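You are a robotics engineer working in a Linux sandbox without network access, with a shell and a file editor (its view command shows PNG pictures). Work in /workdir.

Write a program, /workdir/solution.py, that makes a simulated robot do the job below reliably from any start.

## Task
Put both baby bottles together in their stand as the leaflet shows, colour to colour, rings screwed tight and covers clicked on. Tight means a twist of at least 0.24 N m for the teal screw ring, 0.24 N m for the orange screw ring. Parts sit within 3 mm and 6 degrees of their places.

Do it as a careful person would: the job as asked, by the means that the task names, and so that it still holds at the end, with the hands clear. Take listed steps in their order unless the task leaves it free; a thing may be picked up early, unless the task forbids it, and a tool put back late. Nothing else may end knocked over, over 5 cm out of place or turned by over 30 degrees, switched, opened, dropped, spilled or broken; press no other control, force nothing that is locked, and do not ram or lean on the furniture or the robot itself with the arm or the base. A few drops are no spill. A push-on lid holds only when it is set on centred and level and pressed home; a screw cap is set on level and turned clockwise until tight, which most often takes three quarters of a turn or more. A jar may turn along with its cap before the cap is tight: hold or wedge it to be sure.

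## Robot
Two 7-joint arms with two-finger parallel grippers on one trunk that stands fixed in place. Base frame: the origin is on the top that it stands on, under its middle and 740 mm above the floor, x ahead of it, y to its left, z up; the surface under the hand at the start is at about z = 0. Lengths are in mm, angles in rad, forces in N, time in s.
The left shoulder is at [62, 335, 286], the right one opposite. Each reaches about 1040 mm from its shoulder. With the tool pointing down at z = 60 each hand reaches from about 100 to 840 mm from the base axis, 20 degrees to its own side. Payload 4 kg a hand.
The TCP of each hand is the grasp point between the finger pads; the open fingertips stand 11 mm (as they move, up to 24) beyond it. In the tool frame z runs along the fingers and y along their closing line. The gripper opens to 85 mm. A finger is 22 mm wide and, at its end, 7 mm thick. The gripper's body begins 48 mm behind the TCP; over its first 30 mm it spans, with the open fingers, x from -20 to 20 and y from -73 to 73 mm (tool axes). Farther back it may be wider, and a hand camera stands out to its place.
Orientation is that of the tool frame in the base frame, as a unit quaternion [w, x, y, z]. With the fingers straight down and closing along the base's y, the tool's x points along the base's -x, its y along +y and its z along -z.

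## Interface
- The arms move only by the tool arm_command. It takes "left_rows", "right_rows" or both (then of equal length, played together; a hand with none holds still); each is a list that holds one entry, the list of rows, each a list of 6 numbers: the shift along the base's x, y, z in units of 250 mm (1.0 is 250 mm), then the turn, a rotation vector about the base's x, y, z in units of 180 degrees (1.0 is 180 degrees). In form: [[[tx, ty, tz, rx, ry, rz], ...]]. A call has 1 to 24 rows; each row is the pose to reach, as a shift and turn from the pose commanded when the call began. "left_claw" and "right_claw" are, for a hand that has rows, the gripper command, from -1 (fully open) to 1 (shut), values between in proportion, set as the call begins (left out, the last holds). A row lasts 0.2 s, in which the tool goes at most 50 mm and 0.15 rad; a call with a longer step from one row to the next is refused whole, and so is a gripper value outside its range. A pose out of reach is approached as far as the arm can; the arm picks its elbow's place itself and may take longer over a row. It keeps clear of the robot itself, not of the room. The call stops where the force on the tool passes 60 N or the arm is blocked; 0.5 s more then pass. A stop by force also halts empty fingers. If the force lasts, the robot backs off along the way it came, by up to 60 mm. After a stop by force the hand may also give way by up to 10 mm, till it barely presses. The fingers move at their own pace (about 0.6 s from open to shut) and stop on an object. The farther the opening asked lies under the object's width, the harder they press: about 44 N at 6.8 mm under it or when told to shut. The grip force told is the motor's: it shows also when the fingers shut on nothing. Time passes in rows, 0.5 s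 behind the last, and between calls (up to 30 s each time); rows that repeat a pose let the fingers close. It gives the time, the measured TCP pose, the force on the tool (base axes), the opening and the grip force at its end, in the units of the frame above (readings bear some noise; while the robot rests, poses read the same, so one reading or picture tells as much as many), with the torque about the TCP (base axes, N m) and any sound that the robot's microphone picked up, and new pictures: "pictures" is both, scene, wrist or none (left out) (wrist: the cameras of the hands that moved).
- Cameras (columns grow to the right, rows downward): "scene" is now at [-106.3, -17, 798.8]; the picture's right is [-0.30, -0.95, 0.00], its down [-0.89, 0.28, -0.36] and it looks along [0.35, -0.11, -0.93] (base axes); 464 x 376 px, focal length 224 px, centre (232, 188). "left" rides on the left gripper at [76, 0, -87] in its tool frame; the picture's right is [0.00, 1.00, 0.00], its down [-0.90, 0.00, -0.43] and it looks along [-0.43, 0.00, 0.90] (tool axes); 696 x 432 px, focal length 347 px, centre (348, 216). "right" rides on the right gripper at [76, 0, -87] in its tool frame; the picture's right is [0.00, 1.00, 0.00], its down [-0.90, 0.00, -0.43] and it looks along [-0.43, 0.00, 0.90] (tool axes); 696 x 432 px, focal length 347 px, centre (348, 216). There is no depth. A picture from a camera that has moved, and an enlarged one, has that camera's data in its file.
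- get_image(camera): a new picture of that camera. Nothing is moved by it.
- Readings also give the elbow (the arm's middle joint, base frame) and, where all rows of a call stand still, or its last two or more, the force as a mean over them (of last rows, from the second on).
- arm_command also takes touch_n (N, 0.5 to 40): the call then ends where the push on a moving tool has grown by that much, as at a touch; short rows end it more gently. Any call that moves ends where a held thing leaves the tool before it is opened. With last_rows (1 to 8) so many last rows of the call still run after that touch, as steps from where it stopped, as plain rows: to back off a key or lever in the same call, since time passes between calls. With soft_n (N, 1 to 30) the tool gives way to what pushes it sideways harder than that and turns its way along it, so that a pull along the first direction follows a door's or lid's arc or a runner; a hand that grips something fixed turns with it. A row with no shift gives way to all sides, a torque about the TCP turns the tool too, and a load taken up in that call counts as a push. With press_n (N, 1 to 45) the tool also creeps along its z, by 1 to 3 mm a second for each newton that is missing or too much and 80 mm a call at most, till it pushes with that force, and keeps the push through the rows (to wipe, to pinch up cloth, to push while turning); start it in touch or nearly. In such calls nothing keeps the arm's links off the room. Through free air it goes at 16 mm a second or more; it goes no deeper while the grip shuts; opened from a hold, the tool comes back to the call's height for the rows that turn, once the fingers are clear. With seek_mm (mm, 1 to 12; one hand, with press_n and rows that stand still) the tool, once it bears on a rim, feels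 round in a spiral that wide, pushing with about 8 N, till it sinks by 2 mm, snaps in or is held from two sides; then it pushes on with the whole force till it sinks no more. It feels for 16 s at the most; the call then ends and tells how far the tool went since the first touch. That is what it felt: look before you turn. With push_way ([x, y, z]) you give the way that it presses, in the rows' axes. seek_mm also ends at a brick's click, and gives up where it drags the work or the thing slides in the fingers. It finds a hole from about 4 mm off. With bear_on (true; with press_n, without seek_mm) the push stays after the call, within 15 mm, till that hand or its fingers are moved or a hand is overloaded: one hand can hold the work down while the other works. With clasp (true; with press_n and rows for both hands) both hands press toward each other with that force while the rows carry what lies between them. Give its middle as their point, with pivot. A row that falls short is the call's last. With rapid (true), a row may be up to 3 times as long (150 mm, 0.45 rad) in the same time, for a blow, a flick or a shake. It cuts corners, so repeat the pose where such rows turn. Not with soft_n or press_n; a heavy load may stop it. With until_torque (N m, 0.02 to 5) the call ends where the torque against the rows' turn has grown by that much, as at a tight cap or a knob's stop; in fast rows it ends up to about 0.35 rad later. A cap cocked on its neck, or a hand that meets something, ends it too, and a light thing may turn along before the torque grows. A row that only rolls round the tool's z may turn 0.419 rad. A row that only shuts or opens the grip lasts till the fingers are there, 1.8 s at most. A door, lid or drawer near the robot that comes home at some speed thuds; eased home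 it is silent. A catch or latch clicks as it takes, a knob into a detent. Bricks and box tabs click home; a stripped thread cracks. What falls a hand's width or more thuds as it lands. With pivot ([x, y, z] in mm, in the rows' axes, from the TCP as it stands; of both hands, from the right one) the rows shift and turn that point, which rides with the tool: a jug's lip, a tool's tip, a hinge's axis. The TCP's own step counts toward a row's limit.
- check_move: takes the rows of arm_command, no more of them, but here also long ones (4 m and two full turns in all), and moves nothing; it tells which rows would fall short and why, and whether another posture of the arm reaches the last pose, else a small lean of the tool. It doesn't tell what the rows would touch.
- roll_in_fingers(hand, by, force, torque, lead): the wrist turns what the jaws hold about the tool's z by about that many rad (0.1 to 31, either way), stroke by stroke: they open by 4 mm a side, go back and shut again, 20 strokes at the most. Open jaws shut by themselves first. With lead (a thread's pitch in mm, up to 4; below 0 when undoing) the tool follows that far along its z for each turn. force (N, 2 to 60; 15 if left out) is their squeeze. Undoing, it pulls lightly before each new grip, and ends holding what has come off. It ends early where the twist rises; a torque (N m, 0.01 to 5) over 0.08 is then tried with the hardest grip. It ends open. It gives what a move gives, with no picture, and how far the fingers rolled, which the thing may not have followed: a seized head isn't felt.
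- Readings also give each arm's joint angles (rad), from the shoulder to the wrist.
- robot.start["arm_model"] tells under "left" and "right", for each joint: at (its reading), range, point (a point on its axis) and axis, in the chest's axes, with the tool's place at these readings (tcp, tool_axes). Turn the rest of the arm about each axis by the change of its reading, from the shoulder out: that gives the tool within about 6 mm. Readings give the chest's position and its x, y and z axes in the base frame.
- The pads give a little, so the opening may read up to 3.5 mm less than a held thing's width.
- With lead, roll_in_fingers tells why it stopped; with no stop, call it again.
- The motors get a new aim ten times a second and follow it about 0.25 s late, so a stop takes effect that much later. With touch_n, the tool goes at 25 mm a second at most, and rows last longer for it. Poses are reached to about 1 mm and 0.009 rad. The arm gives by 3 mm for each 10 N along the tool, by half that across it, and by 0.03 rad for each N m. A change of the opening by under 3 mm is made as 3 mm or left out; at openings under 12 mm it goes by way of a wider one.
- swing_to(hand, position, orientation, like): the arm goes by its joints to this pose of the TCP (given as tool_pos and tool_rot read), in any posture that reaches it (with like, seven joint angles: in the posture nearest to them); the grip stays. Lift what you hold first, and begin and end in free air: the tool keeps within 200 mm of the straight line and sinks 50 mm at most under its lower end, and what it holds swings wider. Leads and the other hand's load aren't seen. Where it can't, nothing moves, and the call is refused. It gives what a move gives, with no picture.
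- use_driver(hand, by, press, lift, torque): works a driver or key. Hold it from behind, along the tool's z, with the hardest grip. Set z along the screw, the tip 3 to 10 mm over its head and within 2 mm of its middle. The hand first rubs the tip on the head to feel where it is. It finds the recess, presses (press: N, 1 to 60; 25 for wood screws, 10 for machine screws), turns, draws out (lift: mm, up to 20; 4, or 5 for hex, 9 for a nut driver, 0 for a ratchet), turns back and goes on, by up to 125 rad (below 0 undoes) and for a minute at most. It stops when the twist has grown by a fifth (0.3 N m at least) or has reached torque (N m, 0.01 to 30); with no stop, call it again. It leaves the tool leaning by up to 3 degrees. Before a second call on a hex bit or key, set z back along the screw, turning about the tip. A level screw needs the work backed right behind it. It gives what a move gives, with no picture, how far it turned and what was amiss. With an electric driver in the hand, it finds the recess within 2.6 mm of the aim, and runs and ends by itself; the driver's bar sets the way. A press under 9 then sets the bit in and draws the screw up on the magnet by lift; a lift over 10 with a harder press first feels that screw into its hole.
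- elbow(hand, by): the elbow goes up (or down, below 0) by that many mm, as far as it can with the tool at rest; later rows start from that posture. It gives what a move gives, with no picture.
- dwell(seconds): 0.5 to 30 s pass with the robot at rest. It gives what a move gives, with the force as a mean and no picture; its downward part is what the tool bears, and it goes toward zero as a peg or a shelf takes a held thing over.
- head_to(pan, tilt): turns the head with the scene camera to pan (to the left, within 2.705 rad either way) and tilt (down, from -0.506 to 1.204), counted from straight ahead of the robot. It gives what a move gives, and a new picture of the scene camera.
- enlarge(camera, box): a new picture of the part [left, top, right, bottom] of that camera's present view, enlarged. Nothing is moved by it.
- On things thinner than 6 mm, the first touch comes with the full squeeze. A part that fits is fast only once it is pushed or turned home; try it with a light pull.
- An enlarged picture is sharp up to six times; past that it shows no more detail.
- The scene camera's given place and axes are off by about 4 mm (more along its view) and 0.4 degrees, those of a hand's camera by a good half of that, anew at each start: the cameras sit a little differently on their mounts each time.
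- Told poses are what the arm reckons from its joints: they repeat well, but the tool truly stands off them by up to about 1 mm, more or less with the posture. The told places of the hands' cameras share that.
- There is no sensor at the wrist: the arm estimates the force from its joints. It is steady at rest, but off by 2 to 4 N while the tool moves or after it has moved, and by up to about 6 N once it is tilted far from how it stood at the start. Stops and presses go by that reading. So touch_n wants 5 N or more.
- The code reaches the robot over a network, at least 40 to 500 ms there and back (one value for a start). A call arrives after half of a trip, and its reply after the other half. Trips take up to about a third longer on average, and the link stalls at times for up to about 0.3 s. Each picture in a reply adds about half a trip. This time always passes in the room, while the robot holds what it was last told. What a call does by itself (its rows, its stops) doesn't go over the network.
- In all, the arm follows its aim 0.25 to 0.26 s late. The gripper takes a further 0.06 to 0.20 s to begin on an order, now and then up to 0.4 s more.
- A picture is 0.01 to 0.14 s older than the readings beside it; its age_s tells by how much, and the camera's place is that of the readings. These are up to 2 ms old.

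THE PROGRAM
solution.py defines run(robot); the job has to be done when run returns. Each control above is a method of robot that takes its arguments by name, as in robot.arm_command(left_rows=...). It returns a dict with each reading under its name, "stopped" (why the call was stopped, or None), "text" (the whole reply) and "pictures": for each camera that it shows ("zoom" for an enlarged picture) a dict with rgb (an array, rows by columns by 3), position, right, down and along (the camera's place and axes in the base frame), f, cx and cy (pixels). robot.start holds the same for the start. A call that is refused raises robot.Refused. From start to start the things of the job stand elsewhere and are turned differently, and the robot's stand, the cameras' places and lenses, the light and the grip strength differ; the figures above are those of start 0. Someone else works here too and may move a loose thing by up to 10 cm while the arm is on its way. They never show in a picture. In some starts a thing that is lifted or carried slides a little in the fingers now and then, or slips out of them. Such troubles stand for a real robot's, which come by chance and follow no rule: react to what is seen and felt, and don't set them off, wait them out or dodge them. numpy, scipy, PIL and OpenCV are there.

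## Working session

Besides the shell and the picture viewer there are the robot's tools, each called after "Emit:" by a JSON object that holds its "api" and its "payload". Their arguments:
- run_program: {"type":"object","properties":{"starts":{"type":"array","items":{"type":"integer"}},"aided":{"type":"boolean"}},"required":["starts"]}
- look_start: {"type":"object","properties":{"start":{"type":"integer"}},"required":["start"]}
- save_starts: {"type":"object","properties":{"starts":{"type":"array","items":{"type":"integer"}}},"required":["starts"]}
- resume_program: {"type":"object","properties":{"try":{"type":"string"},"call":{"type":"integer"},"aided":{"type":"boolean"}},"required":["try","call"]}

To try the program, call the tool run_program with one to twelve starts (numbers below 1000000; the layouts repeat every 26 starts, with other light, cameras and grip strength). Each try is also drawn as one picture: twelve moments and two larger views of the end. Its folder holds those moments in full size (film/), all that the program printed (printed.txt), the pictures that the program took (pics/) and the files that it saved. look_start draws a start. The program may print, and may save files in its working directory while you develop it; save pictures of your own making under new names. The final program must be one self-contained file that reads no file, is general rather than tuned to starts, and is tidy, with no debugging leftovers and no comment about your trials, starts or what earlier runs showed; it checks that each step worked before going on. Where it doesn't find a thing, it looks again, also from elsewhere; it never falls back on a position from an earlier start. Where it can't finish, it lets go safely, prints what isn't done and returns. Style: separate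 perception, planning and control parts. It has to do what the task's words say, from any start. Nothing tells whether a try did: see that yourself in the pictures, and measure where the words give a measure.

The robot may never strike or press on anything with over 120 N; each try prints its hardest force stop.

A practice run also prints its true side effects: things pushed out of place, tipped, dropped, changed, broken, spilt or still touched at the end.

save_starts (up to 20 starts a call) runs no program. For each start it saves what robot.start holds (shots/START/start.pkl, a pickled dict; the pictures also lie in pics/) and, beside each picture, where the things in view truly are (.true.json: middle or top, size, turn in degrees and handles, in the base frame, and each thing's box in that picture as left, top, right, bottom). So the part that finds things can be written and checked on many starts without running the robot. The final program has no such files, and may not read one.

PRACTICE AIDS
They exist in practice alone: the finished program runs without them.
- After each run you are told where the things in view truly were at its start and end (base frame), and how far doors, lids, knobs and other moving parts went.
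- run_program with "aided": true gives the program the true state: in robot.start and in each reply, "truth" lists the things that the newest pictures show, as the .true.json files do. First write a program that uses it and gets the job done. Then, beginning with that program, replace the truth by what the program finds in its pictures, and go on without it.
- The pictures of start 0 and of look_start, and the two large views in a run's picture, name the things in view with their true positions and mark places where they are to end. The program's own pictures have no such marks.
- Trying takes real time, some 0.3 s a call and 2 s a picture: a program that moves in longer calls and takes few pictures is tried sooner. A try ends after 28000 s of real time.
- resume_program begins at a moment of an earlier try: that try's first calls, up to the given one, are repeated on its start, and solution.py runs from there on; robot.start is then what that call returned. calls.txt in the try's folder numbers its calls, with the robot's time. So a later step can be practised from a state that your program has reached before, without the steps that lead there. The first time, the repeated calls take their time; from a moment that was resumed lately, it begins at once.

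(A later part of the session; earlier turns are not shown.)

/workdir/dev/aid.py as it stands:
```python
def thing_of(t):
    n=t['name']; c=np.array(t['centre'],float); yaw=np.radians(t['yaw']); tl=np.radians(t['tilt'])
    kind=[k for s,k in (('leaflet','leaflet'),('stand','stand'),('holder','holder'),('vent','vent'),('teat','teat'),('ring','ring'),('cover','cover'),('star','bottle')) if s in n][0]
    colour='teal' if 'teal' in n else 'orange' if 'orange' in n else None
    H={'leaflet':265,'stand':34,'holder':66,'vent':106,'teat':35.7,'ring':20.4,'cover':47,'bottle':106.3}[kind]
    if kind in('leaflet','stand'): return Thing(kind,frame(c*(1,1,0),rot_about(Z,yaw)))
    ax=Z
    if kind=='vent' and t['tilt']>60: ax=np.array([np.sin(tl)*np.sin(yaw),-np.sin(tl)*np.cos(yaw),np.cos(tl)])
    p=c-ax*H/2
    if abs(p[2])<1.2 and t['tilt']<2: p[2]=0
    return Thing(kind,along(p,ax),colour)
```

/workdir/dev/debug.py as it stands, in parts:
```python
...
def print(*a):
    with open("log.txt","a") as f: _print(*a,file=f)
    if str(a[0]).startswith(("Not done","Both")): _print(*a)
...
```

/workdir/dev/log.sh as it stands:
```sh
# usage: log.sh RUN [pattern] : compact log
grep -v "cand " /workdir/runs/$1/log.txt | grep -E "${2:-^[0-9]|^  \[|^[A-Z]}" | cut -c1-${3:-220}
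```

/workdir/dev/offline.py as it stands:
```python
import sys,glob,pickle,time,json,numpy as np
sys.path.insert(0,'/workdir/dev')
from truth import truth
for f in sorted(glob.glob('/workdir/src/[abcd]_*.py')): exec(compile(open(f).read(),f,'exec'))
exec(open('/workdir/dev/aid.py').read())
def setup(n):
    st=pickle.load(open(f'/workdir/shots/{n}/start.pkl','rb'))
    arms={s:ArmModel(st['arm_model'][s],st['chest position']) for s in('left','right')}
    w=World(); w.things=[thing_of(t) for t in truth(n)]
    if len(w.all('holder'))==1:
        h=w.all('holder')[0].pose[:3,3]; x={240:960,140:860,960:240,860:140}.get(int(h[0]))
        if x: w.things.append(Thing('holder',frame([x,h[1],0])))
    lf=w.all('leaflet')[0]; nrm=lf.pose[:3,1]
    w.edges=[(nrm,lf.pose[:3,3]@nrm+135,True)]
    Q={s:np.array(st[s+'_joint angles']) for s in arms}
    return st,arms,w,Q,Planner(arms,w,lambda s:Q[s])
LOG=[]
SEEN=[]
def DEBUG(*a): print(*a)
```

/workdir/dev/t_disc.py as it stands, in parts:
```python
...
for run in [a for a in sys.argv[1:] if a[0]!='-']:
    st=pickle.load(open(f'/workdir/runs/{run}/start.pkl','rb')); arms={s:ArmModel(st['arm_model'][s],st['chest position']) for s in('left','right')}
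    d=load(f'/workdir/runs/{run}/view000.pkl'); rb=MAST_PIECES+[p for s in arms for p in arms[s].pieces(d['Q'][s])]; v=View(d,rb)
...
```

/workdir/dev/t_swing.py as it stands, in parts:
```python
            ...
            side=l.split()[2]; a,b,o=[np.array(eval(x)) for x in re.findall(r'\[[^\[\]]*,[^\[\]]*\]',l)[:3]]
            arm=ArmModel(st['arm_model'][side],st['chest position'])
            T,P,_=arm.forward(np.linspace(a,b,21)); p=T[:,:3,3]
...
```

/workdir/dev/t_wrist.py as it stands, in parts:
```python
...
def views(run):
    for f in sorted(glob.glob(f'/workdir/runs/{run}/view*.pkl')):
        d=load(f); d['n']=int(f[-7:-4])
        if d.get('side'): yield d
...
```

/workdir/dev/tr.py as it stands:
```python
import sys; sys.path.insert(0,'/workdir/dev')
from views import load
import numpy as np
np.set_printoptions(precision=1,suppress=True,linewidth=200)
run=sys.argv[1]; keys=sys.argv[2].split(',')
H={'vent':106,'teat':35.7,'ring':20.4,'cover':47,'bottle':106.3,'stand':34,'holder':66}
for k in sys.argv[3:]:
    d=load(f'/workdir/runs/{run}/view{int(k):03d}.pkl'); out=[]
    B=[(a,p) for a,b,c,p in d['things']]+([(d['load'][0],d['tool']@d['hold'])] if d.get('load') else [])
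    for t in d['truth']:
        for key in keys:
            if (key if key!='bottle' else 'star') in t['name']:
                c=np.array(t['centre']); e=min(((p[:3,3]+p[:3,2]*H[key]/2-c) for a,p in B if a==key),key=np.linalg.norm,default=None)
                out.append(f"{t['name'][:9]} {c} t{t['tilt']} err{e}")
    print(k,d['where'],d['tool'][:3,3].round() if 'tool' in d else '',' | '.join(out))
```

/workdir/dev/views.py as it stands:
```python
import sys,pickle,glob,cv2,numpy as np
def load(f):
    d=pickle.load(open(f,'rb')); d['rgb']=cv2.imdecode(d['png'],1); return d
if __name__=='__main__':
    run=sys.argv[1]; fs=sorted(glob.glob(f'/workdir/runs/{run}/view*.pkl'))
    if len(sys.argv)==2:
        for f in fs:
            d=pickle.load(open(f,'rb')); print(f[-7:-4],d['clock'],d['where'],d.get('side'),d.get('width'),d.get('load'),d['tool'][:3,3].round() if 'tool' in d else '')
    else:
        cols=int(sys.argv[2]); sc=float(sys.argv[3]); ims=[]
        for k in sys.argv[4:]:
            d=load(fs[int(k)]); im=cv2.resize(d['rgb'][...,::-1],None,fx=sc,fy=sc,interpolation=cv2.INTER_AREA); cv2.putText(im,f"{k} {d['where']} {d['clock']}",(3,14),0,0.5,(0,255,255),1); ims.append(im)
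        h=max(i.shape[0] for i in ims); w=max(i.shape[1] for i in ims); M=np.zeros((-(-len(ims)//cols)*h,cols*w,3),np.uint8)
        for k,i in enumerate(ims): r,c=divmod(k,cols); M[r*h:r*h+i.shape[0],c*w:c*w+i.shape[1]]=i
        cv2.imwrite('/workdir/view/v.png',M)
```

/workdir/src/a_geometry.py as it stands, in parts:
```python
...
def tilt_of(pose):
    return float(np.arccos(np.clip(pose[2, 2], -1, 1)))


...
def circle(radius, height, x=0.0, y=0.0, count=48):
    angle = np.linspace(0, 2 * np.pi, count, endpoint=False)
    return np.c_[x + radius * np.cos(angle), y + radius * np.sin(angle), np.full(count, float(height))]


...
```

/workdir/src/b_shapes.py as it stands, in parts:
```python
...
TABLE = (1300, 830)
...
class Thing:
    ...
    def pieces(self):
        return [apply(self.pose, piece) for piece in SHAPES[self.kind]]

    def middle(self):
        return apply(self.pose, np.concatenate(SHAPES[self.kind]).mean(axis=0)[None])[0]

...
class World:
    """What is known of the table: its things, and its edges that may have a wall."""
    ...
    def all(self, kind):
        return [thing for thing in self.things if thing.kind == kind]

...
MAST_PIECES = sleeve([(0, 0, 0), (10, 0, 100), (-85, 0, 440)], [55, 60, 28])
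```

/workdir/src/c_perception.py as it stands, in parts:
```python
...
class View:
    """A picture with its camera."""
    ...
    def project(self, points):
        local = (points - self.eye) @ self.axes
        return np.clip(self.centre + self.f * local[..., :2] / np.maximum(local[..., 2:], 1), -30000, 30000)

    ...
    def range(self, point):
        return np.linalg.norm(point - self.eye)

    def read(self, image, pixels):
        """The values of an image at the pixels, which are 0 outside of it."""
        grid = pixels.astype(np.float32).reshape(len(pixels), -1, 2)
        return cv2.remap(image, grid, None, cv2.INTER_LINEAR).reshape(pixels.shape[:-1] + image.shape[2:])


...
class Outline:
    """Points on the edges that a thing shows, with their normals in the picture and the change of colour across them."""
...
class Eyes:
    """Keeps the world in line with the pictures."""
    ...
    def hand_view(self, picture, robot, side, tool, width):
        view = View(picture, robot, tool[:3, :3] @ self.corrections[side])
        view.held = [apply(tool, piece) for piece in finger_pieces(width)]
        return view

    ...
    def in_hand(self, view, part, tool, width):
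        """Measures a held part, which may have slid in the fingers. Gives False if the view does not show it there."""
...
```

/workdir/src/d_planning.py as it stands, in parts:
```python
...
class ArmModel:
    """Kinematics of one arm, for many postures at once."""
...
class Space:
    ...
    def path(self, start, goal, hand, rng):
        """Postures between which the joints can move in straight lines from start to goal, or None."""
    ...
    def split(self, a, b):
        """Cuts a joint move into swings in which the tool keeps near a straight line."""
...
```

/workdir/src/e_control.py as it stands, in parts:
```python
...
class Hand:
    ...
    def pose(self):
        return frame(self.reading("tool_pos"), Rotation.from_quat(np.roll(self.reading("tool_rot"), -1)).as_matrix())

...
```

```bash
cd /workdir; cat dev/t_show.py; cat dev/t_hand.py; python3 dev/tr.py 029_start115 vent 24 25 26 27 28;  python3 dev/tr.py 029_start111 vent 24 25 26 27 28 29; python3 dev/tr.py 029_start109 vent 37 38 39 40 41; python3 dev/tr.py 029_start125 vent 32 33 34 35;  python3 dev/tr.py 029_start106 vent 58 59 60 61
```

```text
from t_wrist import *
def crop(im,v,t,size=130,out=390):
    c=v.project(t.middle()[None])[0]; M=np.array([[out/(2*size),0,-(c[0]-size)*out/(2*size)],[0,out/(2*size),-(c[1]-size)*out/(2*size)]])
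    return M
def tile(d,v,ts,label='',size=110,out=390,gain=1.5,shapes=None):
    M=crop(None,v,ts[0],size,out); im=cv2.warpAffine(np.clip(d['rgb'][...,::-1]*float(gain),0,255).astype(np.uint8),M,(out,out),flags=cv2.INTER_CUBIC)
    for t,col in zip(ts,[(0,255,0),(0,0,255),(255,255,0)]):
        for p in (v.project(Outline(v,t).points)+0.5)@M[:,:2].T+M[:,2]-0.5: cv2.circle(im,(int(round(p[0]*4)),int(round(p[1]*4))),3,col,-1,shift=2)
    cv2.putText(im,label,(3,14),0,0.5,(0,255,255),1); return im
def sheet(ims,cols=4):
    while len(ims)%cols: ims.append(np.zeros_like(ims[0]))
    cv2.imwrite('/workdir/view/v.png',np.vstack([np.hstack(ims[i:i+cols]) for i in range(0,len(ims),cols)]))
if __name__=='__main__':
    ims=[]
    for a in sys.argv[1:]:
        run,n,name=a.split(':'); d=load(f'/workdir/runs/{run}/view{int(n):03d}.pkl'); v=View(d); v.held=fingers(d); T=[thing_of(t) for t in d['truth']]
        t=min((t for t in T if name.replace('_',' ') in str(t)),key=lambda t:v.range(t.middle()))
        m=locate(v,t,v.free(),[t.pose],14,ON_TABLE); ims.append(tile(d,v,[replace(t,pose=m.pose)],f'{a} {m.score:.2f}'))
    sheet(ims)
from t_show import *
CT=pickle.load(open('/workdir/dev/camtruth.pkl','rb'))
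H={'vent':106,'teat':35.7,'ring':20.4,'cover':47,'bottle':106.3}
def hv(run,d):
    v=View(d,(),d['tool'][:3,:3]@CT.get((run,d['side']),ORIGIN)); v.held=fingers(d); return v
if __name__=='__main__':
  rng=np.random.default_rng(0); ims=[]
  for run in RUNS[:4]:
    for d in views(run):
        if not d['load'] or d['load'][0] not in sys.argv[1:] or (run,d['side']) not in CT: continue
        kind,col=d['load']; v=hv(run,d); tool=d['tool']; t=Thing(kind,tool@d['hold'],col)
        mid=apply(t.pose,H[kind]/2*Z[None])[0]; c=min((np.array(r['centre']) for r in d['truth'] if thing_of(r).kind==kind),key=lambda c:np.linalg.norm(c-mid))
        t.pose=moved(t.pose,c-mid); p=moved(t.pose,tool[:3,:3]@(rng.uniform(-6,6,3)*(1,0,1)))
        sq=min(1,(d['width']+0.5)/FITTINGS[kind].width) if kind in('cover','teat') else 1
        p=tool@np.diag([1,sq,1,1])@np.linalg.inv(tool)@p
        m=locate(v,replace(t,pose=p),v.free(),[p],10,(5,2,5,.002,.2 if kind in('vent','bottle') else .002,.002),tool)
        e=(apply(m.pose,H[kind]/2*Z[None])[0]-c)@tool[:3,:3]
        print(run,d['n'],t,'%.2f %.2f'%(m.score,m.shown),e,'pitch %.3f'%((tool[:3,:3].T@np.cross(t.pose[:3,2],m.pose[:3,2]))[1]))
        ims.append(tile(d,v,[replace(t,pose=m.pose)],f'{run} {d["n"]} {m.score:.2f}',size=120,out=310))
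  sheet(ims[::max(1,len(ims)//15)][:15],5)
24 take [ 323. -240.  173.] vent tube [ 288. -205.  157.] t80 err[ 0.4 -0.6 -0.2] | vent tube [810. -37.  12.] t80 err[1.9 1.2 0.4]
25 mount [633. -33. 285.] vent tube [637. -27. 233.] t0 err[-1.3 -0.2  0.7] | vent tube [810. -37.  12.] t80 err[1.9 1.2 0.4]
26 lower [655.   6. 231.] vent tube [659.  12. 180.] t0 err[-1.5  0.4 -0.7] | vent tube [810. -37.  12.] t80 err[1.9 1.2 0.4]
27 lower [654.   6. 150.] vent tube [658.  12.  98.] t0 err[-0.5 -0.2  0.2] | vent tube [810. -37.  12.] t80 err[1.9 1.2 0.4]
28 recover [654.   6. 220.] vent tube [658.  12. 168.] t0 err[-0.7 -0.   0.5] | vent tube [810. -37.  12.] t80 err[1.9 1.2 0.4]
24 take [121. 139. 174.] vent tube [108. 183. 156.] t80 err[0.5 0.9 0.8]
25 mount [484.  51. 273.] vent tube [484.  42. 224.] t1 err[ 0.  -0.1 -0.5]
26 lower [483.   5. 232.] vent tube [483.   1. 182.] t5 err[ -0.2 -14.9  -2. ]
27 lower [482.   4. 149.] vent tube [479.  28. 116.] t53 err[  3.3 -42.7 -18.7]
28 mount [481.  -9. 174.] vent tube [476.  27. 114.] t76 err[  5.4 -40.9 -40. ]
29 take [906. 106.  80.] vent tube [997.  84.  12.] t80 err[ 0.8 -4.9  0.4] | vent tube [476.  27. 114.] t76 err[  5.4 -40.9 -40. ]
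37 take [ 706. -141.  174.] vent tube [ 476. -129.   75.] t0 err[ 0.4 -2.1 -1. ] | vent tube [ 668. -132.  156.] t80 err[ 0.9 -0.4 -1. ]
38 mount [ 458. -304.  235.] vent tube [ 476. -129.   75.] t0 err[ 0.4 -2.1 -1. ] | vent tube [ 462. -293.  193.] t0 err[-0.2  0.6 -1.1]
39 lower [ 477. -237.  224.] vent tube [ 476. -129.   75.] t0 err[ 0.6 -1.9 -1. ] | vent tube [ 480. -226.  182.] t0 err[ 0.7  0.1 -2.5]
40 lower [ 476. -238.  142.] vent tube [ 476. -129.   75.] t0 err[ 0.6 -1.9 -1. ] | vent tube [ 479. -226.  100.] t0 err[ 1.5 -0.5 -1.8]
41 mount [ 476. -243.  168.] vent tube [ 476. -129.   75.] t0 err[ 0.7 -1.6 -1. ] | vent tube [ 479. -224.   75.] t0 err[ 1.4 -2.3 -1. ]
32 mount [348. 214. 250.] vent tube [339. 207. 205.] t1 err[ 0.6 -0.5 -0.3] | vent tube [378. 116.  75.] t0 err[ 1.1  1.3 -1. ]
33 lower [302. 168. 225.] vent tube [294. 161. 179.] t0 err[-0.6 -0.5  1.5] | vent tube [378. 116.  75.] t0 err[ 1.1  1.3 -1. ]
34 lower [302. 168. 142.] vent tube [293. 160.  97.] t0 err[ 0.2 -0.   0.1] | vent tube [378. 116.  75.] t0 err[ 1.1  1.3 -1. ]
35 mount [303. 170. 169.] vent tube [292. 159.  75.] t0 err[ 1.6  1.4 -1. ] | vent tube [378. 116.  75.] t0 err[ 1.   0.7 -1. ]
58 mount [451.  40. 252.] vent tube [ 535. -109.   75.] t0 err[ 0.1  0.8 -1. ] | vent tube [459.  32. 207.] t0 err[ 1.4 -1.6 -2.2]
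59 lower [498.  -8. 231.] vent tube [ 535. -109.   75.] t0 err[-0.   0.8 -1. ] | vent tube [506. -16. 185.] t0 err[ 0.5 -0.4 -4.6]
60 lower [498.  -8. 148.] vent tube [ 535. -109.   75.] t0 err[-0.   0.8 -1. ] | vent tube [506. -16. 103.] t0 err[ 0.8  0.2 -5.4]
61 mount [497.  -6. 168.] vent tube [ 535. -109.   75.] t0 err[-0.4  1.  -1. ] | vent tube [508. -17.  75.] t0 err[-1.4  1.7 -1. ]
```

```bash
cd /workdir; grep -E " v2[4-8] " runs/029_start111/log.txt | cut -c1-200; grep -E " v2[4-8] " runs/029_start115/log.txt | cut -c1-200; cat dev/t_slide.py; cat dev/t_wrist.py | head -16
cat > dev/lib.py <<'E'
import sys,glob,pickle,time,numpy as np
sys.path.insert(0,'/workdir/dev')
for f in sorted(glob.glob('/workdir/src/[abcd]_*.py')): exec(compile(open(f).read(),f,'exec'))
exec(open('/workdir/dev/aid.py').read())
np.set_printoptions(precision=2,suppress=True,linewidth=200)
LOG=[];SEEN=[]
def DEBUG(*a): print(*a)
def load(run,n):
    d=pickle.load(open(f'/workdir/runs/{run}/view{int(n):03d}.pkl','rb')); d['rgb']=cv2.imdecode(d['png'],1); d['run']=run; d['n']=n; return d
_ST={}
def arms_of(run):
    if run not in _ST:
        st=pickle.load(open(f'/workdir/runs/{run}/start.pkl','rb')); _ST[run]={s:ArmModel(st['arm_model'][s],st['chest position']) for s in('left','right')}
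    return _ST[run]
def state(d):
    """world, eyes, view, held thing as they were when the picture was taken"""
    w=World(); w.things=[Thing(k,p,c,wl) for k,c,wl,p in d['things']]; w.lost=[Thing(k,p,c,wl) for k,c,wl,p in d['lost']]
    w.table=d['table'] is not None and Thing('table',d['table']); w.upset=d['upset']; e=Eyes(w); A=arms_of(d['run'])
    lf=w.all('leaflet')
    if lf:
        facing=lf[0].pose[:3,0]+lf[0].pose[:3,1]
        w.edges=[(n,w.table.pose[:3,3]@n+l/2,n@facing>0) for a,l in zip(w.table.pose[:3,:2].T,TABLE) for n in(a,-a)]
    if 'side' not in d: return w,e,View(d,MAST_PIECES+[p for s in A for p in A[s].pieces(d['Q'][s])]),None
    e.corrections[d['side']]=d['corr']
    v=e.hand_view(d,MAST_PIECES+[p for s in A for p in A[s].pieces(d['Q'][s])[:-4]],d['side'],d['tool'],d['width'])
    return w,e,v,d['load'] and Thing(d['load'][0],d['tool']@d['hold'],d['load'][1])
def tile(d,v,ts,label='',size=110,out=390,gain=1.3,at=None):
    c=v.project((ts[0].middle() if at is None else np.array(at,float))[None])[0]; k=out/(2*size); M=np.array([[k,0,-(c[0]-size)*k],[0,k,-(c[1]-size)*k]])
    im=cv2.warpAffine(np.clip(d['rgb'][...,::-1]*float(gain),0,255).astype(np.uint8),M,(out,out),flags=cv2.INTER_CUBIC)
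    for t,col in zip(ts,[(0,255,0),(0,0,255),(255,255,0),(255,0,255)]*5):
        for p in (v.project(Outline(v,t).points)+0.5)@M[:,:2].T+M[:,2]-0.5: cv2.circle(im,(int(round(p[0]*4)),int(round(p[1]*4))),3,col,-1,shift=2)
    cv2.putText(im,label,(3,14),0,0.5,(0,255,255),1); return im
def sheet(ims,cols=4):
    ims=list(ims)
    while len(ims)%cols: ims.append(np.zeros_like(ims[0]))
    cv2.imwrite('/workdir/view/v.png',np.vstack([np.hstack(ims[i:i+cols]) for i in range(0,len(ims),cols)]))
def count(run): return len(glob.glob(f'/workdir/runs/{run}/view*.pkl'))
def runs(pat): return sorted(r.split('/')[-1] for r in glob.glob('/workdir/runs/'+pat))
E
cat > dev/t.py <<'E'
from lib import *
ims=[]
for run,n in [('029_start111',25),('029_start111',26),('029_start115',26),('029_start115',27),('029_start109',39),('029_start109',40)]:
    d=load(run,n); w,e,v,t=state(d); t0=replace(t); e.in_hand(v,t,d['tool'],d['width']); print(SEEN.pop())
    ims.append(tile(d,v,[t0,t],f'{run} {n}',size=150,out=480))
sheet(ims,3)
E
cd dev; python3 t.py
```

```text
     v24 take:l@174 | held vent,False,0.94,0.98,0.88,0.0,1.5
     v25 mount:l@182 | held vent,True,0.63,0.78,0.94,1.0,18.9 | teal bottle,teal,0.91,0.81,2.9 | orange bottle,orange,0.54,0.93,3.9
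     v26 lower:l@185 | held vent,False,0.77,0.8,0.94,0.2,15.8 | teal bottle,teal,0.94,0.75,2.2 | orange bottle,orange,0.58,0.98,2.9
     v27 lower:l@192 | held vent,True,0.09,0.46,0.87,1.5,18.9 | stand,0.41,0.55,5.8 | teal bottle,teal,0.53,0.86,2.7 | orange bottle,orange,0.42,1.0,11.2
     v28 mount:l@200 | set vent,0.16,1.0,[0.8,-5.4,0.0],0.71,[-3.2,-11.8,8.2],0.11
     v24 take:r@199 | held vent,False,0.96,0.98,0.91,0.7,2.1
     v25 mount:r@206 | held vent,False,0.7,0.8,0.88,0.5,16.7 | teal bottle,teal,0.96,0.83,2.6
     v26 lower:r@209 | held vent,False,0.71,0.78,0.9,0.3,13.6 | teal bottle,teal,0.97,0.78,2.5
     v27 lower:r@217 | held vent,False,0.39,0.45,0.88,0.6,14.9
     v28 recover:r@221 | held vent,False,0.71,0.79,0.88,0.5,16.0
from t_hand import *
import collections
SOFT=sys.argv[1].split(","); import offline; offline.SOFT=SOFT
rng=np.random.default_rng(0); R=collections.defaultdict(list)
for run in RUNS[:4]:
    for d in views(run):
        if not d['load'] or (run,d['side']) not in CT or d['where'] not in('take','mount'): continue
        kind,col=d['load']; tool=d['tool']; t=Thing(kind,tool@d['hold'],col)
        if len(sys.argv)>2 and kind not in sys.argv[2]: continue
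        if kind=='vent' and d['width']<30: continue
        mid=apply(t.pose,H[kind]/2*Z[None])[0]; c=min((np.array(r['centre']) for r in d['truth'] if thing_of(r).kind==kind),key=lambda c:np.linalg.norm(c-mid))
        true=moved(t.pose,(c-mid)*(np.linalg.norm(c-mid)>1.5))
        for mag in (0,4,8):
            a=rng.uniform(0,6.3); v=hv(run,d); w=World(); e=Eyes(w); SEEN.clear()
            p=Thing(kind,moved(true,tool[:3,:3]@(mag*np.array([np.cos(a),0,np.sin(a)]))),col)
            ok=e.in_hand(v,p,tool,d['width']); err=(p.pose-true)[:3,3]
            R[kind,mag].append((np.hypot(*err[:2]),abs(err[2]),ok,SEEN[0][1],SEEN[0][2],SEEN[0][3]))
for k,r in sorted(R.items()):
    r=np.array(r,float); print(k,len(r),'lat',np.percentile(r[:,0],[50,90,100]),'z',np.percentile(r[:,1],[50,90,100]),'ok %.2f slid %.2f'%(r[:,2].mean(),r[:,3].mean()),'still',np.percentile(r[:,4],[0,50,100]),'slid',np.percentile(r[:,5],[0,50]))
import sys; sys.path.insert(0,'/workdir/dev')
from offline import *
from views import load
np.set_printoptions(precision=2,suppress=True,linewidth=200)
RUNS=('024_start3','020_start1','020_start10','023_start3','023_start8','024_start8','024_start20')
def views(run):
    for f in sorted(glob.glob(f'/workdir/runs/{run}/view*.pkl')):
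        d=load(f); d['n']=int(f[-7:-4])
        if d.get('side'): yield d
def fingers(d): return [apply(d['tool'],p) for p in finger_pieces(d['width'])]
def draw(im,v,t,col,shape=None):
    o=Outline(v,t,shape)
    for p in v.project(o.points): cv2.circle(im,(int(round(p[0]*4)),int(round(p[1]*4))),3,col,-1,shift=2)
if __name__=='__main__':
  rng=np.random.default_rng(0); R={}
  for run in RUNS:
('held vent', True, np.float64(0.63), np.float64(0.78), np.float64(0.94), 1.0, 18.9)
('held vent', False, np.float64(0.77), np.float64(0.8), np.float64(0.94), 0.2, 15.8)
('held vent', False, np.float64(0.71), np.float64(0.78), np.float64(0.9), 0.3, 13.6)
('held vent', False, np.float64(0.39), np.float64(0.45), np.float64(0.88), 0.6, 14.9)
('held vent', False, np.float64(0.7), np.float64(0.78), np.float64(0.79), 0.3, 27.8)
('held vent', True, np.float64(0.5), np.float64(0.73), np.float64(0.83), 0.1, 30.7)
```

View /workdir/view/v.png

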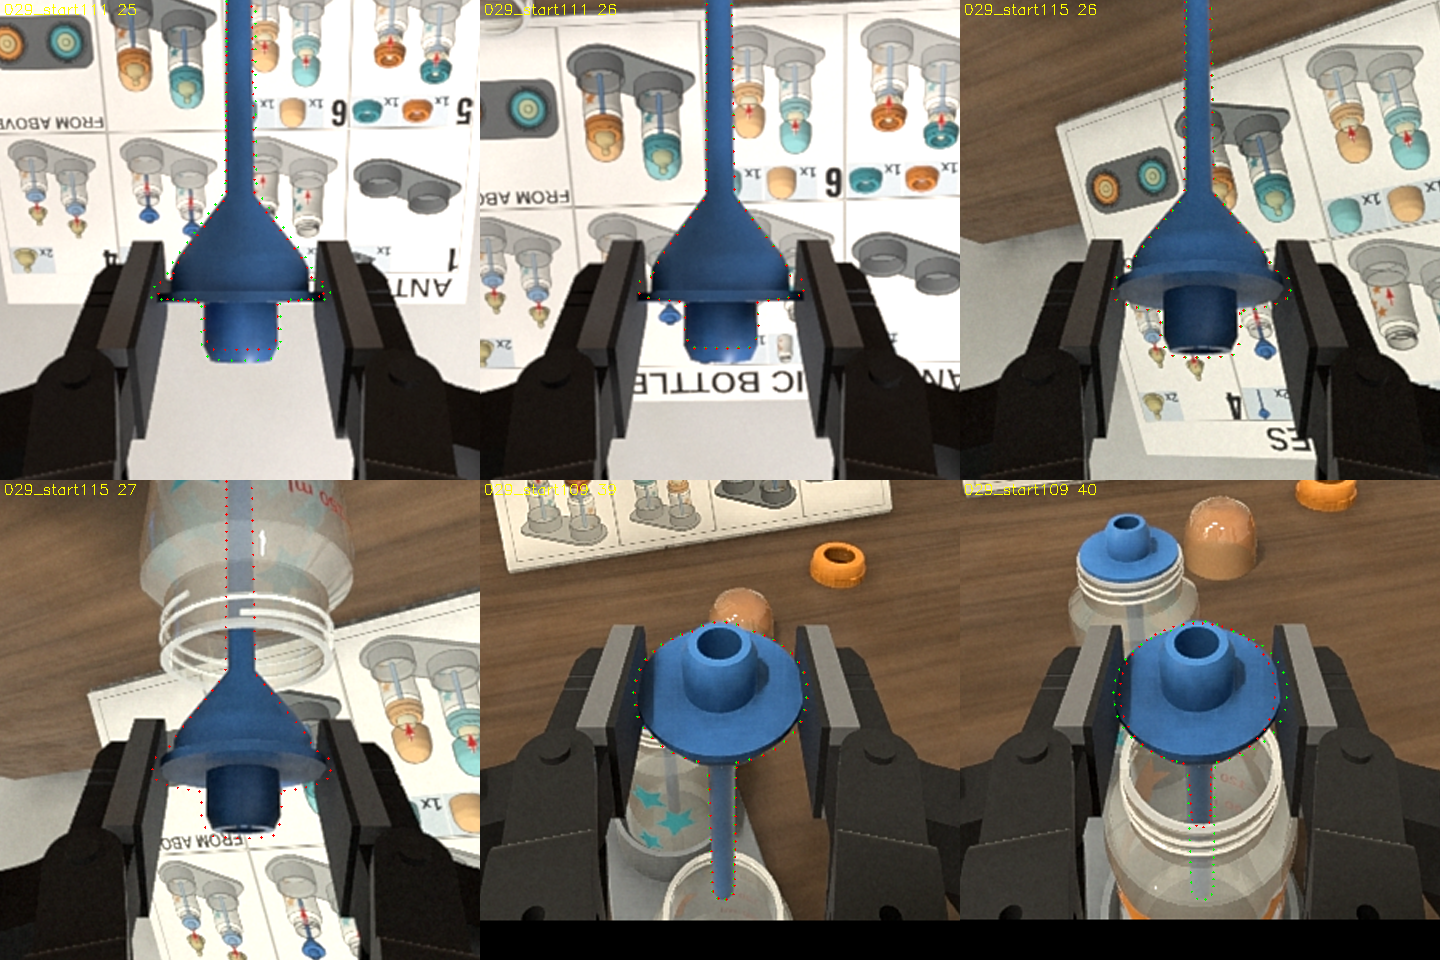

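```bash
cd /workdir/dev; cat aid.py; python3 - <<'E'
from lib import *
print(load('029_start111',26)['truth'][0])
H={'vent':106,'teat':35.7,'ring':20.4,'cover':47,'bottle':106.3}
import collections
N=collections.Counter()
for run in runs('02[6-9]_*'):
    prev=None
    for n in range(count(run)):
        d=pickle.load(open(f'/workdir/runs/{run}/view{n:03d}.pkl','rb'))
        if not d.get('load') or not d['truth']: prev=None; continue
        kind=d['load'][0]; c=[r for r in d['truth'] if thing_of(r).kind==kind]
        if not c: continue
        r=min(c,key=lambda r:np.linalg.norm(np.array(r['centre'])-d['tool'][:3,3]))
        p=(np.linalg.inv(d['tool'])@np.r_[r['centre'],1])[:3]; bt=np.degrees(tilt_of(d['tool']@d['hold']))
        if prev is None: N[kind]+=1; h0=d['hold']; prev=(h0@[0,0,H[kind]/2,1])[:3]
        t0=np.degrees(tilt_of(d['tool']@h0))
        if np.linalg.norm(p-prev)>2.8: print(run,n,kind,d['where'],'shift',(p-prev).round(1),'tilt true',r['tilt'],'nominal %.0f'%t0,'w',d['width'])
        prev=p
print(N)
E
```

```text
def thing_of(t):
    n=t['name']; c=np.array(t['centre'],float); yaw=np.radians(t['yaw']); tl=np.radians(t['tilt'])
    kind=[k for s,k in (('leaflet','leaflet'),('stand','stand'),('holder','holder'),('vent','vent'),('teat','teat'),('ring','ring'),('cover','cover'),('star','bottle')) if s in n][0]
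    colour='teal' if 'teal' in n else 'orange' if 'orange' in n else None
    H={'leaflet':265,'stand':34,'holder':66,'vent':106,'teat':35.7,'ring':20.4,'cover':47,'bottle':106.3}[kind]
    if kind in('leaflet','stand'): return Thing(kind,frame(c*(1,1,0),rot_about(Z,yaw)))
    ax=Z
    if kind=='vent' and t['tilt']>60: ax=np.array([np.sin(tl)*np.sin(yaw),-np.sin(tl)*np.cos(yaw),np.cos(tl)])
    p=c-ax*H/2
    if abs(p[2])<1.2 and t['tilt']<2: p[2]=0
    return Thing(kind,along(p,ax),colour)
{'name': 'bottle stand', 'centre': [439.0, -32.0, 17.0], 'size': [180.0, 84.0, 34.0], 'yaw': -157.0, 'tilt': 0, 'foot_top_z': [0.0, 34.0]}
027_start3 17 bottle recover shift [ -1.1  -0.6 128.8] tilt true 0 nominal 0 w 35.5
027_start3 23 bottle lower shift [0.6 1.2 7.6] tilt true 1 nominal 0 w 38.2
028_start10 23 bottle recover shift [-26.6   1.3  88. ] tilt true 0 nominal 0 w 35.3
028_start10 27 vent recover shift [-272.6   -2.    26.4] tilt true 78 nominal 80 w 32.7
028_start3 77 ring recover shift [-126.5   -3.2   76.3] tilt true 0 nominal 0 w 46.0
029_start104 54 vent lower shift [  6.3   1.7 -25.9] tilt true 44 nominal 6 w 35.5
029_start106 17 bottle mount shift [ 0.2 -0.8  5.2] tilt true 0 nominal 0 w 38.4
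029_start106 39 vent recover shift [-71.6   2.5 124.6] tilt true 80 nominal 80 w 32.9
029_start106 40 vent put_down shift [-38.1  24.2 -58.7] tilt true 80 nominal 102 w 32.9
029_start108 101 ring take shift [-0.3  0.3 -3. ] tilt true 0 nominal 0 w 52.1
029_start111 27 vent lower shift [  7.3  -3.3 -31.5] tilt true 53 nominal 6 w 36.0
029_start111 36 vent mount shift [ 0.5  3.  -0.7] tilt true 0 nominal 0 w 36.0
029_start115 38 vent put_down shift [-2.1  0.6  2.2] tilt true 76 nominal 81 w 35.6
029_start115 56 vent put_down shift [1.4 0.1 3.4] tilt true 78 nominal 80 w 35.6
029_start116 30 vent take shift [-0.1 -0.3  3. ] tilt true 80 nominal 81 w 36.0
029_start116 37 vent take shift [-2.4 -0.7  5.4] tilt true 80 nominal 80 w 6.8
029_start116 47 vent put_down shift [  7.4   6.1 -16.2] tilt true 105 nominal 80 w 36.0
029_start124 50 vent put_down shift [-2.4 -0.6  1.9] tilt true 77 nominal 80 w 35.7
Counter({'vent': 64, 'bottle': 34, 'teat': 17, 'ring': 14, 'cover': 8})
```

```bash
cd /workdir; sh dev/log.sh 029_start108 " v(8[6-9]|9[0-9]|10[0-9]) " 250; python3 dev/tr.py 029_start108 ring,teat 86 87 88 89 90 91 92 93 94 95 96 97 98 99 100 101| sed 's/err\[[^]]*\]//g' | cut -c1-260
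```

```text
     v86 take:l@700 | orange ring,0.96,1.0,1.3 | holder,0.9,0.32,0.4
     v87 take:l@702 | orange ring,0.96,1.0,0.2
     v88 take:l@710 | held orange ring,False,0.99,1.0,0.88,0.3,1.1
     v89 mount:l@713 | held orange ring,False,0.86,0.88,0.87,1.0,0.3 | stand,0.96,0.23,0.7 | teal ring,teal,1.0,0.61,0.8 | teat,orange,1.0,0.51,1.5
     v90 lower:l@715 | held orange ring,False,0.89,0.89,0.89,0.8,0.0 | teal ring,teal,0.99,0.58,0.0
     v91 lower:l@720 | held orange ring,True,0.77,0.97,0.89,0.4,5.6 | stand,0.94,0.23,1.2 | teal ring,teal,1.0,0.58,0.2
     v92 mount:l@728 | set orange ring,1.0,0.64,[0.0,0.5,0.0],1.0,[0.0,0.5,0.3],0.0
     v93 come_over:r@739 | stand,0.88,0.39,0.6 | teal ring,teal,1.0,0.33,1.1 | orange ring,orange,1.0,0.65,0.3
     v94 screw:r@821 | set orange ring,0.7,0.57,[-0.2,-0.6,0.0],0.98,[1.7,-1.8,6.2],0.0
     v95 come_over:r@828 | stand,0.8,0.45,0.6 | teal ring,teal,0.77,0.58,0.4 | orange ring,orange,0.98,0.58,0.4
     v96 screw:r@856 | set orange ring,0.68,0.55,[0.4,1.7,0.0],0.96,[1.8,2.0,5.2],0.01
     v97 come_over:r@861 | stand,0.76,0.43,0.9 | teal ring,teal,0.87,0.58,0.8 | orange ring,orange,0.96,0.58,0.3
     v98 screw:r@892 | set orange ring,0.86,0.52,[1.9,-0.4,0.0],0.92,[0.6,-1.4,4.9],0.01
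     v99 take:r@899 | stand,0.92,0.39,1.8 | orange cover,0.94,0.54,1.0 | set orange ring,0.88,0.52,[1.6,0.1,0.0],0.93,[0.6,-1.3,5.4],0.02
     v100 take:r@901 | stand,0.86,0.36,1.5 | orange cover,0.95,0.47,1.2 | set orange ring,0.76,0.5,[1.7,0.3,0.0],0.9,[0.7,-0.9,4.9],0.01
     v101 take:r@912 | held orange ring,True,0.49,0.59,0.82,1.5,4.4
     v102 mount:r@913 | held orange ring,False,0.59,0.6,0.82,0.2,0.3 | stand,0.94,0.4,0.5 | teal ring,teal,0.99,0.63,0.9 | teat,orange,0.32,0.76,14.7 | stand,0.95,0.41,1.3 | seated? teat,0.2,0.99
     v103 recover:r@913 | held orange ring,False,0.59,0.59,0.82,0.0,0.1
     v104 put_down:r@917 | held orange ring,False,0.56,0.57,0.82,0.4,0.2 | holder,1.0,0.28,1.8
     v105 look_at:r@925 | holder,1.0,0.47,1.5 | orange cover,0.95,0.61,0.8 | teat,0.13,1.0,8.1 | seated? teat,0,0
     v106 holder,1.0,1.0,5.0 | holder,1.0,1.0,12.6 | teal cover,0.93,1.0,3.6 | stand,0.92,0.33,9.9 | orange cover,0.84,1.0,9.2
     v107 look_at:r@936 | holder,0.99,0.73,0.8 | stand,0.84,0.35,1.5 | seated? teat,0,0
     v108 look_at:r@940 | holder,0.94,1.0,2.7 | seated? teat,0,0
     v109 look_at:r@943 | holder,0.99,0.71,0.6 | stand,0.87,0.41,1.4 | seated? teat,0.09,0.65
86 take [780. 106.  82.] bottle te [ 661. -237.  133.] t0  | bottle te [ 618. -150.  134.] t0  | teal scre [ 661. -236.  111.] t0  | orange sc [817. 131.  10.] t0 
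87 take [800. 115.  54.] bottle te [ 661. -237.  133.] t0  | bottle te [ 618. -150.  134.] t0  | teal scre [ 661. -236.  111.] t0  | orange sc [817. 131.  10.] t0 
88 take [814. 129. 135.] bottle te [ 661. -237.  133.] t0  | bottle te [ 618. -150.  134.] t0  | teal scre [ 661. -236.  111.] t0  | orange sc [817. 131. 120.] t0 
89 mount [ 574. -149.  247.] bottle te [ 661. -237.  133.] t0  | bottle te [ 618. -150.  134.] t0  | teal scre [ 661. -236.  111.] t0  | orange sc [ 578. -150.  232.] t0 
90 lower [ 613. -149.  188.] bottle te [ 661. -237.  133.] t0  | bottle te [ 618. -150.  134.] t0  | teal scre [ 661. -236.  111.] t0  | orange sc [ 617. -149.  172.] t0 
91 lower [ 614. -149.  154.] bottle te [ 661. -237.  133.] t0  | bottle te [ 618. -150.  134.] t0  | teal scre [ 661. -236.  111.] t0  | orange sc [ 617. -149.  139.] t0 
92 mount [ 613. -150.  170.] bottle te [ 661. -237.  133.] t0  | bottle te [ 617. -150.  134.] t0  | teal scre [ 661. -236.  111.] t0  | orange sc [ 617. -149.  116.] t0 
93 come_over [ 618. -149.  186.] bottle te [ 661. -237.  133.] t0  | bottle te [ 617. -150.  134.] t0  | teal scre [ 661. -236.  111.] t0  | orange sc [ 617. -149.  116.] t0 
94 screw [ 618. -150.  176.] bottle te [ 661. -237.  133.] t0  | bottle te [ 619. -151.  133.] t0  | teal scre [ 661. -236.  111.] t0  | orange sc [ 619. -151.  111.] t0 
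95 come_over [ 620. -151.  183.] bottle te [ 661. -237.  133.] t0  | bottle te [ 619. -151.  133.] t0  | teal scre [ 661. -236.  111.] t0  | orange sc [ 619. -151.  111.] t0 
96 screw [ 620. -152.  178.] bottle te [ 661. -237.  133.] t0  | bottle te [ 620. -149.  133.] t0  | teal scre [ 662. -236.  111.] t0  | orange sc [ 620. -149.  111.] t0 
97 come_over [ 622. -149.  183.] bottle te [ 661. -237.  133.] t0  | bottle te [ 620. -149.  133.] t0  | teal scre [ 662. -236.  111.] t0  | orange sc [ 620. -149.  111.] t0 
98 screw [ 622. -150.  177.] bottle te [ 662. -237.  133.] t0  | bottle te [ 622. -150.  133.] t0  | teal scre [ 662. -236.  111.] t0  | orange sc [ 622. -150.  111.] t0 
99 take [ 621. -149.  189.] bottle te [ 662. -237.  133.] t0  | bottle te [ 622. -150.  133.] t0  | teal scre [ 662. -236.  111.] t0  | orange sc [ 622. -150.  111.] t0 
100 take [ 621. -150.  153.] bottle te [ 662. -237.  133.] t0  | bottle te [ 622. -150.  133.] t0  | teal scre [ 662. -236.  111.] t0  | orange sc [ 622. -150.  111.] t0 
101 take [ 621. -149.  229.] bottle te [ 662. -237.  133.] t0  | bottle te [ 621. -149.  243.] t0  | teal scre [ 662. -236.  111.] t0  | orange sc [ 621. -149.  220.] t0 
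```

```bash
cd /workdir/dev; python3 - <<'E'
from lib import *
for run in runs('02[3-9]_*'):
    last={}; lastload=-9; hist=[]
    for n in range(count(run)):
        d=pickle.load(open(f'/workdir/runs/{run}/view{n:03d}.pkl','rb'))
        if not d.get('truth'): continue
        hist.append(d)
        if d.get('load'): lastload=(d['load'][0],n)
        for r in d['truth']:
            t=thing_of(r)
            if t.kind in('vent','teat','holder'):
                key=[k for k in last if k[0]==t.kind and np.linalg.norm(last[k][0]-r['centre'])<3]
                if key: last[key[0]]=(np.array(r['centre']),n,r); continue
                k=(t.kind,n,len(last))
                if n>4 and r['centre'][2]<40 and not (lastload!=-9 and lastload[0]==t.kind and n-lastload[1]<4): print(run,n,d['where'],'new',t,r['centre'],r['tilt'],d['clock'])
                last[k]=(np.array(r['centre']),n,r); continue
            k=(t.kind,t.colour)
            if k in last and np.linalg.norm(last[k][0]-r['centre'])>10 and abs(last[k][0][2]-r['centre'][2])<2 and r['centre'][2]<58 and not (lastload!=-9 and lastload[0]==t.kind and n-lastload[1]<4):
                m=last[k][1]; e=pickle.load(open(f'/workdir/runs/{run}/view{m:03d}.pkl','rb'))
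                print(run,t,'v%d %s %s t%.0f'%(m,e['where'],e.get('tool',np.eye(4))[:3,3].round(),e['clock']),last[k][0],last[k][2]['yaw'],'-> v%d %s %s t%.0f'%(n,d['where'],d.get('tool',np.eye(4))[:3,3].round(),d['clock']),r['centre'],r['yaw'])
            last[k]=(np.array(r['centre']),n,r)
E
```

```text
023_start3 16 mount new holder [960.0, -25.0, 33.0] 0 32.0
023_start8 13 take new holder [860.0, 25.0, 33.0] 0 18.9
024_start20 13 take new holder [860.0, 25.0, 33.0] 0 15.2
024_start3 16 mount new holder [960.0, -25.0, 33.0] 0 31.6
024_start8 13 take new holder [860.0, 25.0, 33.0] 0 18.7
026_start3 7 look_at new holder [960.0, -25.0, 33.0] 0 61.9
027_start3 7 look_at new holder [960.0, -25.0, 33.0] 0 60.8
027_start3 teal cover v44 recover [533.  -8. 285.] t250 [444.  32.  24.] 173.0 -> v45 look_at [536. -15. 250.] t256 [432.0, 23.0, 24.0] 172.0
028_start1 teal bottle v8 take [ 512. -208.  183.] t89 [ 532. -211.   53.] -102.0 -> v9 take [ 521. -211.  150.] t92 [483.0, -169.0, 53.0] -106.0
028_start1 17 take new holder [960.0, -25.0, 33.0] 0 149.7
028_start3 7 look_at new holder [960.0, -25.0, 33.0] 0 59.5
029_start104 6 look_at new holder [199.0, -485.0, 33.0] 0 60.9
029_start104 9 look_at new vent [241.0, -585.0, 12.0] 80 84.3
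029_start104 stand v53 lower [ 223. -262.  232.] t359 [ 215. -200.   17.] -90.0 -> v54 lower [ 224. -263.  232.] t368 [227.0, -224.0, 17.0] -87.0
029_start108 teal bottle v14 take [358.  75. 184.] t121 [359.  77.  53.] 103.0 -> v15 take [360.  75. 149.] t122 [391.0, 10.0, 53.0] 99.0
029_start108 teal bottle v15 take [360.  75. 149.] t122 [391.  10.  53.] 99.0 -> v16 take [390.  14. 184.] t129 [397.0, -3.0, 53.0] 99.0
029_start112 55 take new holder [831.0, -2.0, 33.0] 0 356.6
029_start112 58 take new vent [969.0, 11.0, 12.0] 80 377.1
029_start112 168 take new holder [863.0, 24.0, 33.0] 0 1214.5
029_start113 7 calibrate new holder [960.0, 25.0, 33.0] 0 82.0
029_start113 stand v40 recover [598. -15. 222.] t289 [651. -25.  17.] 173.0 -> v41 look_at [602. -18. 250.] t301 [578.0, -65.0, 17.0] -154.0
029_start115 7 look_at new holder [960.0, -25.0, 33.0] 0 81.9
029_start116 7 calibrate new holder [960.0, -25.0, 33.0] 0 85.1
029_start116 stand v46 recover [ 479. -156.  216.] t367 [ 515. -186.   17.] 151.0 -> v47 put_down [ 335. -165.  134.] t374 [451.0, -170.0, 17.0] 134.0
029_start124 8 take new holder [860.0, 25.0, 33.0] 0 82.1
029_start125 7 look_at new holder [81.0, -95.0, 33.0] 0 69.2
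```

```bash
cd /workdir; sh dev/log.sh 029_start116 "^[0-9]| v4[2-8] " 230 | head -24; sh dev/log.sh 029_start112 "^[0-9]|^The|lower [a-z]" 150 | grep -v " v[0-9]"; sh dev/log.sh 029_start104 " v(2[89]|3[0-9]|4[0-9]|5[0-4]) " 200
```

```text
72 s: the right camera's views of the teat do not agree
100 s: the right camera's views of the teat do not agree
172 s: the bottle of the teal bottle is in place
219 s: the bottle of the orange bottle is in place
267 s: the vent of the teal bottle is in place
     v42 take:l@348 | held vent,False,0.93,0.96,0.9,0.8,1.2
     v43 mount:l@355 | held vent,False,0.78,0.84,0.91,1.4,2.6 | vent,teal,1.0,1.0,2.8 | orange bottle,orange,0.98,0.65,2.4
     v44 lower:l@358 | held vent,False,0.78,0.85,0.89,0.2,2.6 | vent,teal,1.0,0.83,1.6 | orange bottle,orange,0.93,0.52,1.8
     v45 lower:l@364 | held vent,False,0.57,0.62,0.92,0.5,1.6 | vent,teal,0.79,1.0,7.8 | orange bottle,orange,0.42,0.9,13.3 | teal ring,0.77,1.0,3.9
364 s: the stand or the top of its orange bottle is not where it was
     v46 recover:l@367 | held vent,False,0.78,0.85,0.92,0.6,2.3
     v47 put_down:l@374 | held vent,True,0.17,0.97,0.83,1.8,42.6 | holder,0.92,1.0,0.4 | teal cover,0.96,0.38,0.7
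     v48 put_down:l@384 | teal ring,0.97,0.94,0.3 | holder,0.93,1.0,0.8 | vent,0.13,1.0,26.1
451 s: the vent of the orange bottle is in place
511 s: the teat of the teal bottle is in place
555 s: the teat of the orange bottle is in place
771 s: the ring of the teal bottle is in place
1054 s: the ring of the orange bottle is in place
1115 s: the cover of the teal bottle is in place
1176 s: the cover of the orange bottle is in place
  [94] lower teal bottle [-0.  -0.5  0.3] [0.  0.1 1.7] 38.4 10.0
99 s: the bottle of the teal bottle is in place
  [130] lower orange bottle [-0.3 -0.3  0.6] [1.5 1.6 4.2] 38.9 9.1
135 s: the bottle of the orange bottle is in place
174 s: the vent is no longer in the left hand
218 s: swing_to was refused: it found no way there; nothing moved
266 s: the vent is no longer in the left hand
  [322] lower vent [-0.5  0.1 -0.1] [2.8 1.8 1.5] 35.9 6.8
326 s: the vent of the teal bottle is in place
392 s: swing_to was refused: it found no way there; nothing moved
  [448] lower vent [-0.2  0.3 -0.3] [ 0.9  0.4 -0.8] 35.9 6.6
452 s: the vent of the orange bottle is in place
  [486] lower teat [ 0.3 -0.8  8.5] [-1.   0.7  2.4] 26.0 3.5
  [495] lower teat [ 0.  -0.3  8.4] [ 0.4 -0.3  1. ] 26.0 3.0
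  [546] lower teat [-0.3  0.3 -0.4] [ 0.9 -0.2  0.9] 25.6 3.1
550 s: the teat of the teal bottle is in place
  [580] lower teat [0.6 0.4 9.6] [2.1 1.2 3.4] 25.2 3.4
  [588] lower teat [0.5 0.4 8.6] [-0.3  1.3  1.3] 25.2 3.8
  [627] lower teat [0.9 0.5 8.4] [0.8 1.  1.2] 25.6 3.3
  [637] lower teat [1.3 0.6 7.9] [0.7 2.  1.4] 25.6 3.5
  [678] lower teat [ 0.2 -0.1  6.1] [ 1.2  1.8 -0.7] 28.3 10.2
  [685] lower teat [ 0.  -0.1 -1. ] [1.  0.8 1.1] 28.8 11.3
690 s: the teat of the orange bottle is in place
  [721] lower teal ring [ 0.1  0.3 -0.1] [ 1.  -0.1  2.7] 52.5 15.4
The teal ring took a twist of 0.84 N m.
873 s: the ring of the teal bottle is in place
899 s: the stand or the top of its orange bottle is not where it was
917 s: the teat of the orange bottle is in place
  [942] lower orange ring [ 0.3 -1.3  0.5] [ 0.3 -1.2  3.3] 52.1 16.1
The orange ring took a twist of 0.57 N m.
1095 s: the ring of the orange bottle is in place
  [1125] lower teal cover [ 0.1 -0.6  1.6] [-0.3  0.3  1.2] 53.5 9.1
1142 s: the cover of the teal bottle is in place
  [1176] lower orange cover [ 0.   0.7 -0.8] [ 0.  -1.4  0. ] 53.5 8.7
1194 s: the cover of the orange bottle is in place
     v28 lower:l@191 | held orange bottle,False,0.63,0.64,0.72,0.3,0.7 | stand,0.83,0.52,0.4 | teal bottle,teal,0.9,1.0,1.1
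     v29 lower:l@195 | held orange bottle,False,0.61,0.63,0.73,0.5,1.1 | stand,0.81,0.52,0.4 | teal bottle,teal,0.91,1.0,0.3
     v30 mount:l@203 | set orange bottle,0.89,1.0,[-1.4,-0.3,0.0],0.89,[-1.5,-1.3,1.1],0.01
     v31 take:r@223 | holder,0.76,1.0,2.5 | vent,0.98,1.0,3.4
     v32 take:r@225 | holder,0.76,1.0,0.5 | vent,0.95,1.0,0.1
     v33 take:r@235 | held vent,False,0.98,0.99,0.91,0.7,0.9
     v34 mount:r@244 | held vent,False,0.93,0.93,0.88,1.4,0.1 | teal bottle,teal,0.94,0.85,1.6 | orange bottle,orange,0.96,0.77,0.6
     v35 lower:r@246 | held vent,False,0.92,0.92,0.88,0.4,0.2 | teal bottle,teal,0.97,0.79,0.9 | orange bottle,orange,0.9,0.56,0.7
     v36 lower:r@253 | held vent,False,0.62,0.62,0.88,0.6,0.8 | stand,0.8,0.2,1.3 | teal bottle,teal,0.73,0.78,0.8 | orange bottle,orange,0.73,0.74,0.9
     v37 mount:r@260 | set vent,0.96,1.0,[-0.7,0.8,-0.0],0.96,[-0.7,1.6,-0.4],0.01
     v38 take:r@274 | holder,0.83,0.61,2.6 | vent,0.97,1.0,2.2
     v39 take:r@275 | holder,0.87,0.5,1.2 | vent,0.96,1.0,1.2
     v40 take:r@283 | held vent,False,0.99,1.0,0.21,1.5,7.0
     v41 recover:r@287 | held vent,False,0.99,1.0,0.21,1.3,1.0
     v42 look_at:r@294 | teal ring,1.0,0.66,1.7 | holder,0.98,1.0,2.5 | teal cover,0.98,1.0,6.3
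     v43 take:r@304 | teat,0.99,0.52,1.5 | holder,0.85,1.0,0.7 | vent,0.95,1.0,1.0
     v44 take:r@305 | teat,1.0,0.28,0.9 | holder,0.67,1.0,0.8 | vent,0.94,1.0,0.4
     v45 take:r@313 | held vent,False,0.99,1.0,0.21,1.3,3.8
     v46 recover:r@315 | held vent,False,1.0,0.99,0.21,1.7,7.9
     v47 look_at:r@318 | holder,1.0,0.9,1.3
     v48 take:r@330
     v49 take:r@335 | teal ring,1.0,0.57,0.6 | teat,1.0,0.46,0.9 | holder,0.89,1.0,0.9 | teal cover,0.99,1.0,3.7 | vent,0.95,1.0,0.8
     v50 take:r@336 | teal ring,1.0,0.45,0.3 | holder,0.77,0.92,0.8 | teal cover,0.94,0.87,3.5 | vent,0.88,1.0,0.3
     v51 take:r@347 | held vent,False,0.85,0.85,0.78,1.5,8.8
     v52 mount:r@357 | held vent,True,0.55,0.6,0.79,2.2,16.6 | vent,teal,1.0,0.52,2.5 | orange bottle,orange,0.58,0.43,2.2
     v53 lower:r@359 | held vent,False,0.69,0.7,0.78,0.2,15.0 | orange bottle,orange,0.83,0.53,1.3
     v54 lower:r@368 | held vent,True,0.33,0.75,0.6,1.5,70.5 | orange bottle,orange,0.52,0.31,15.9
```

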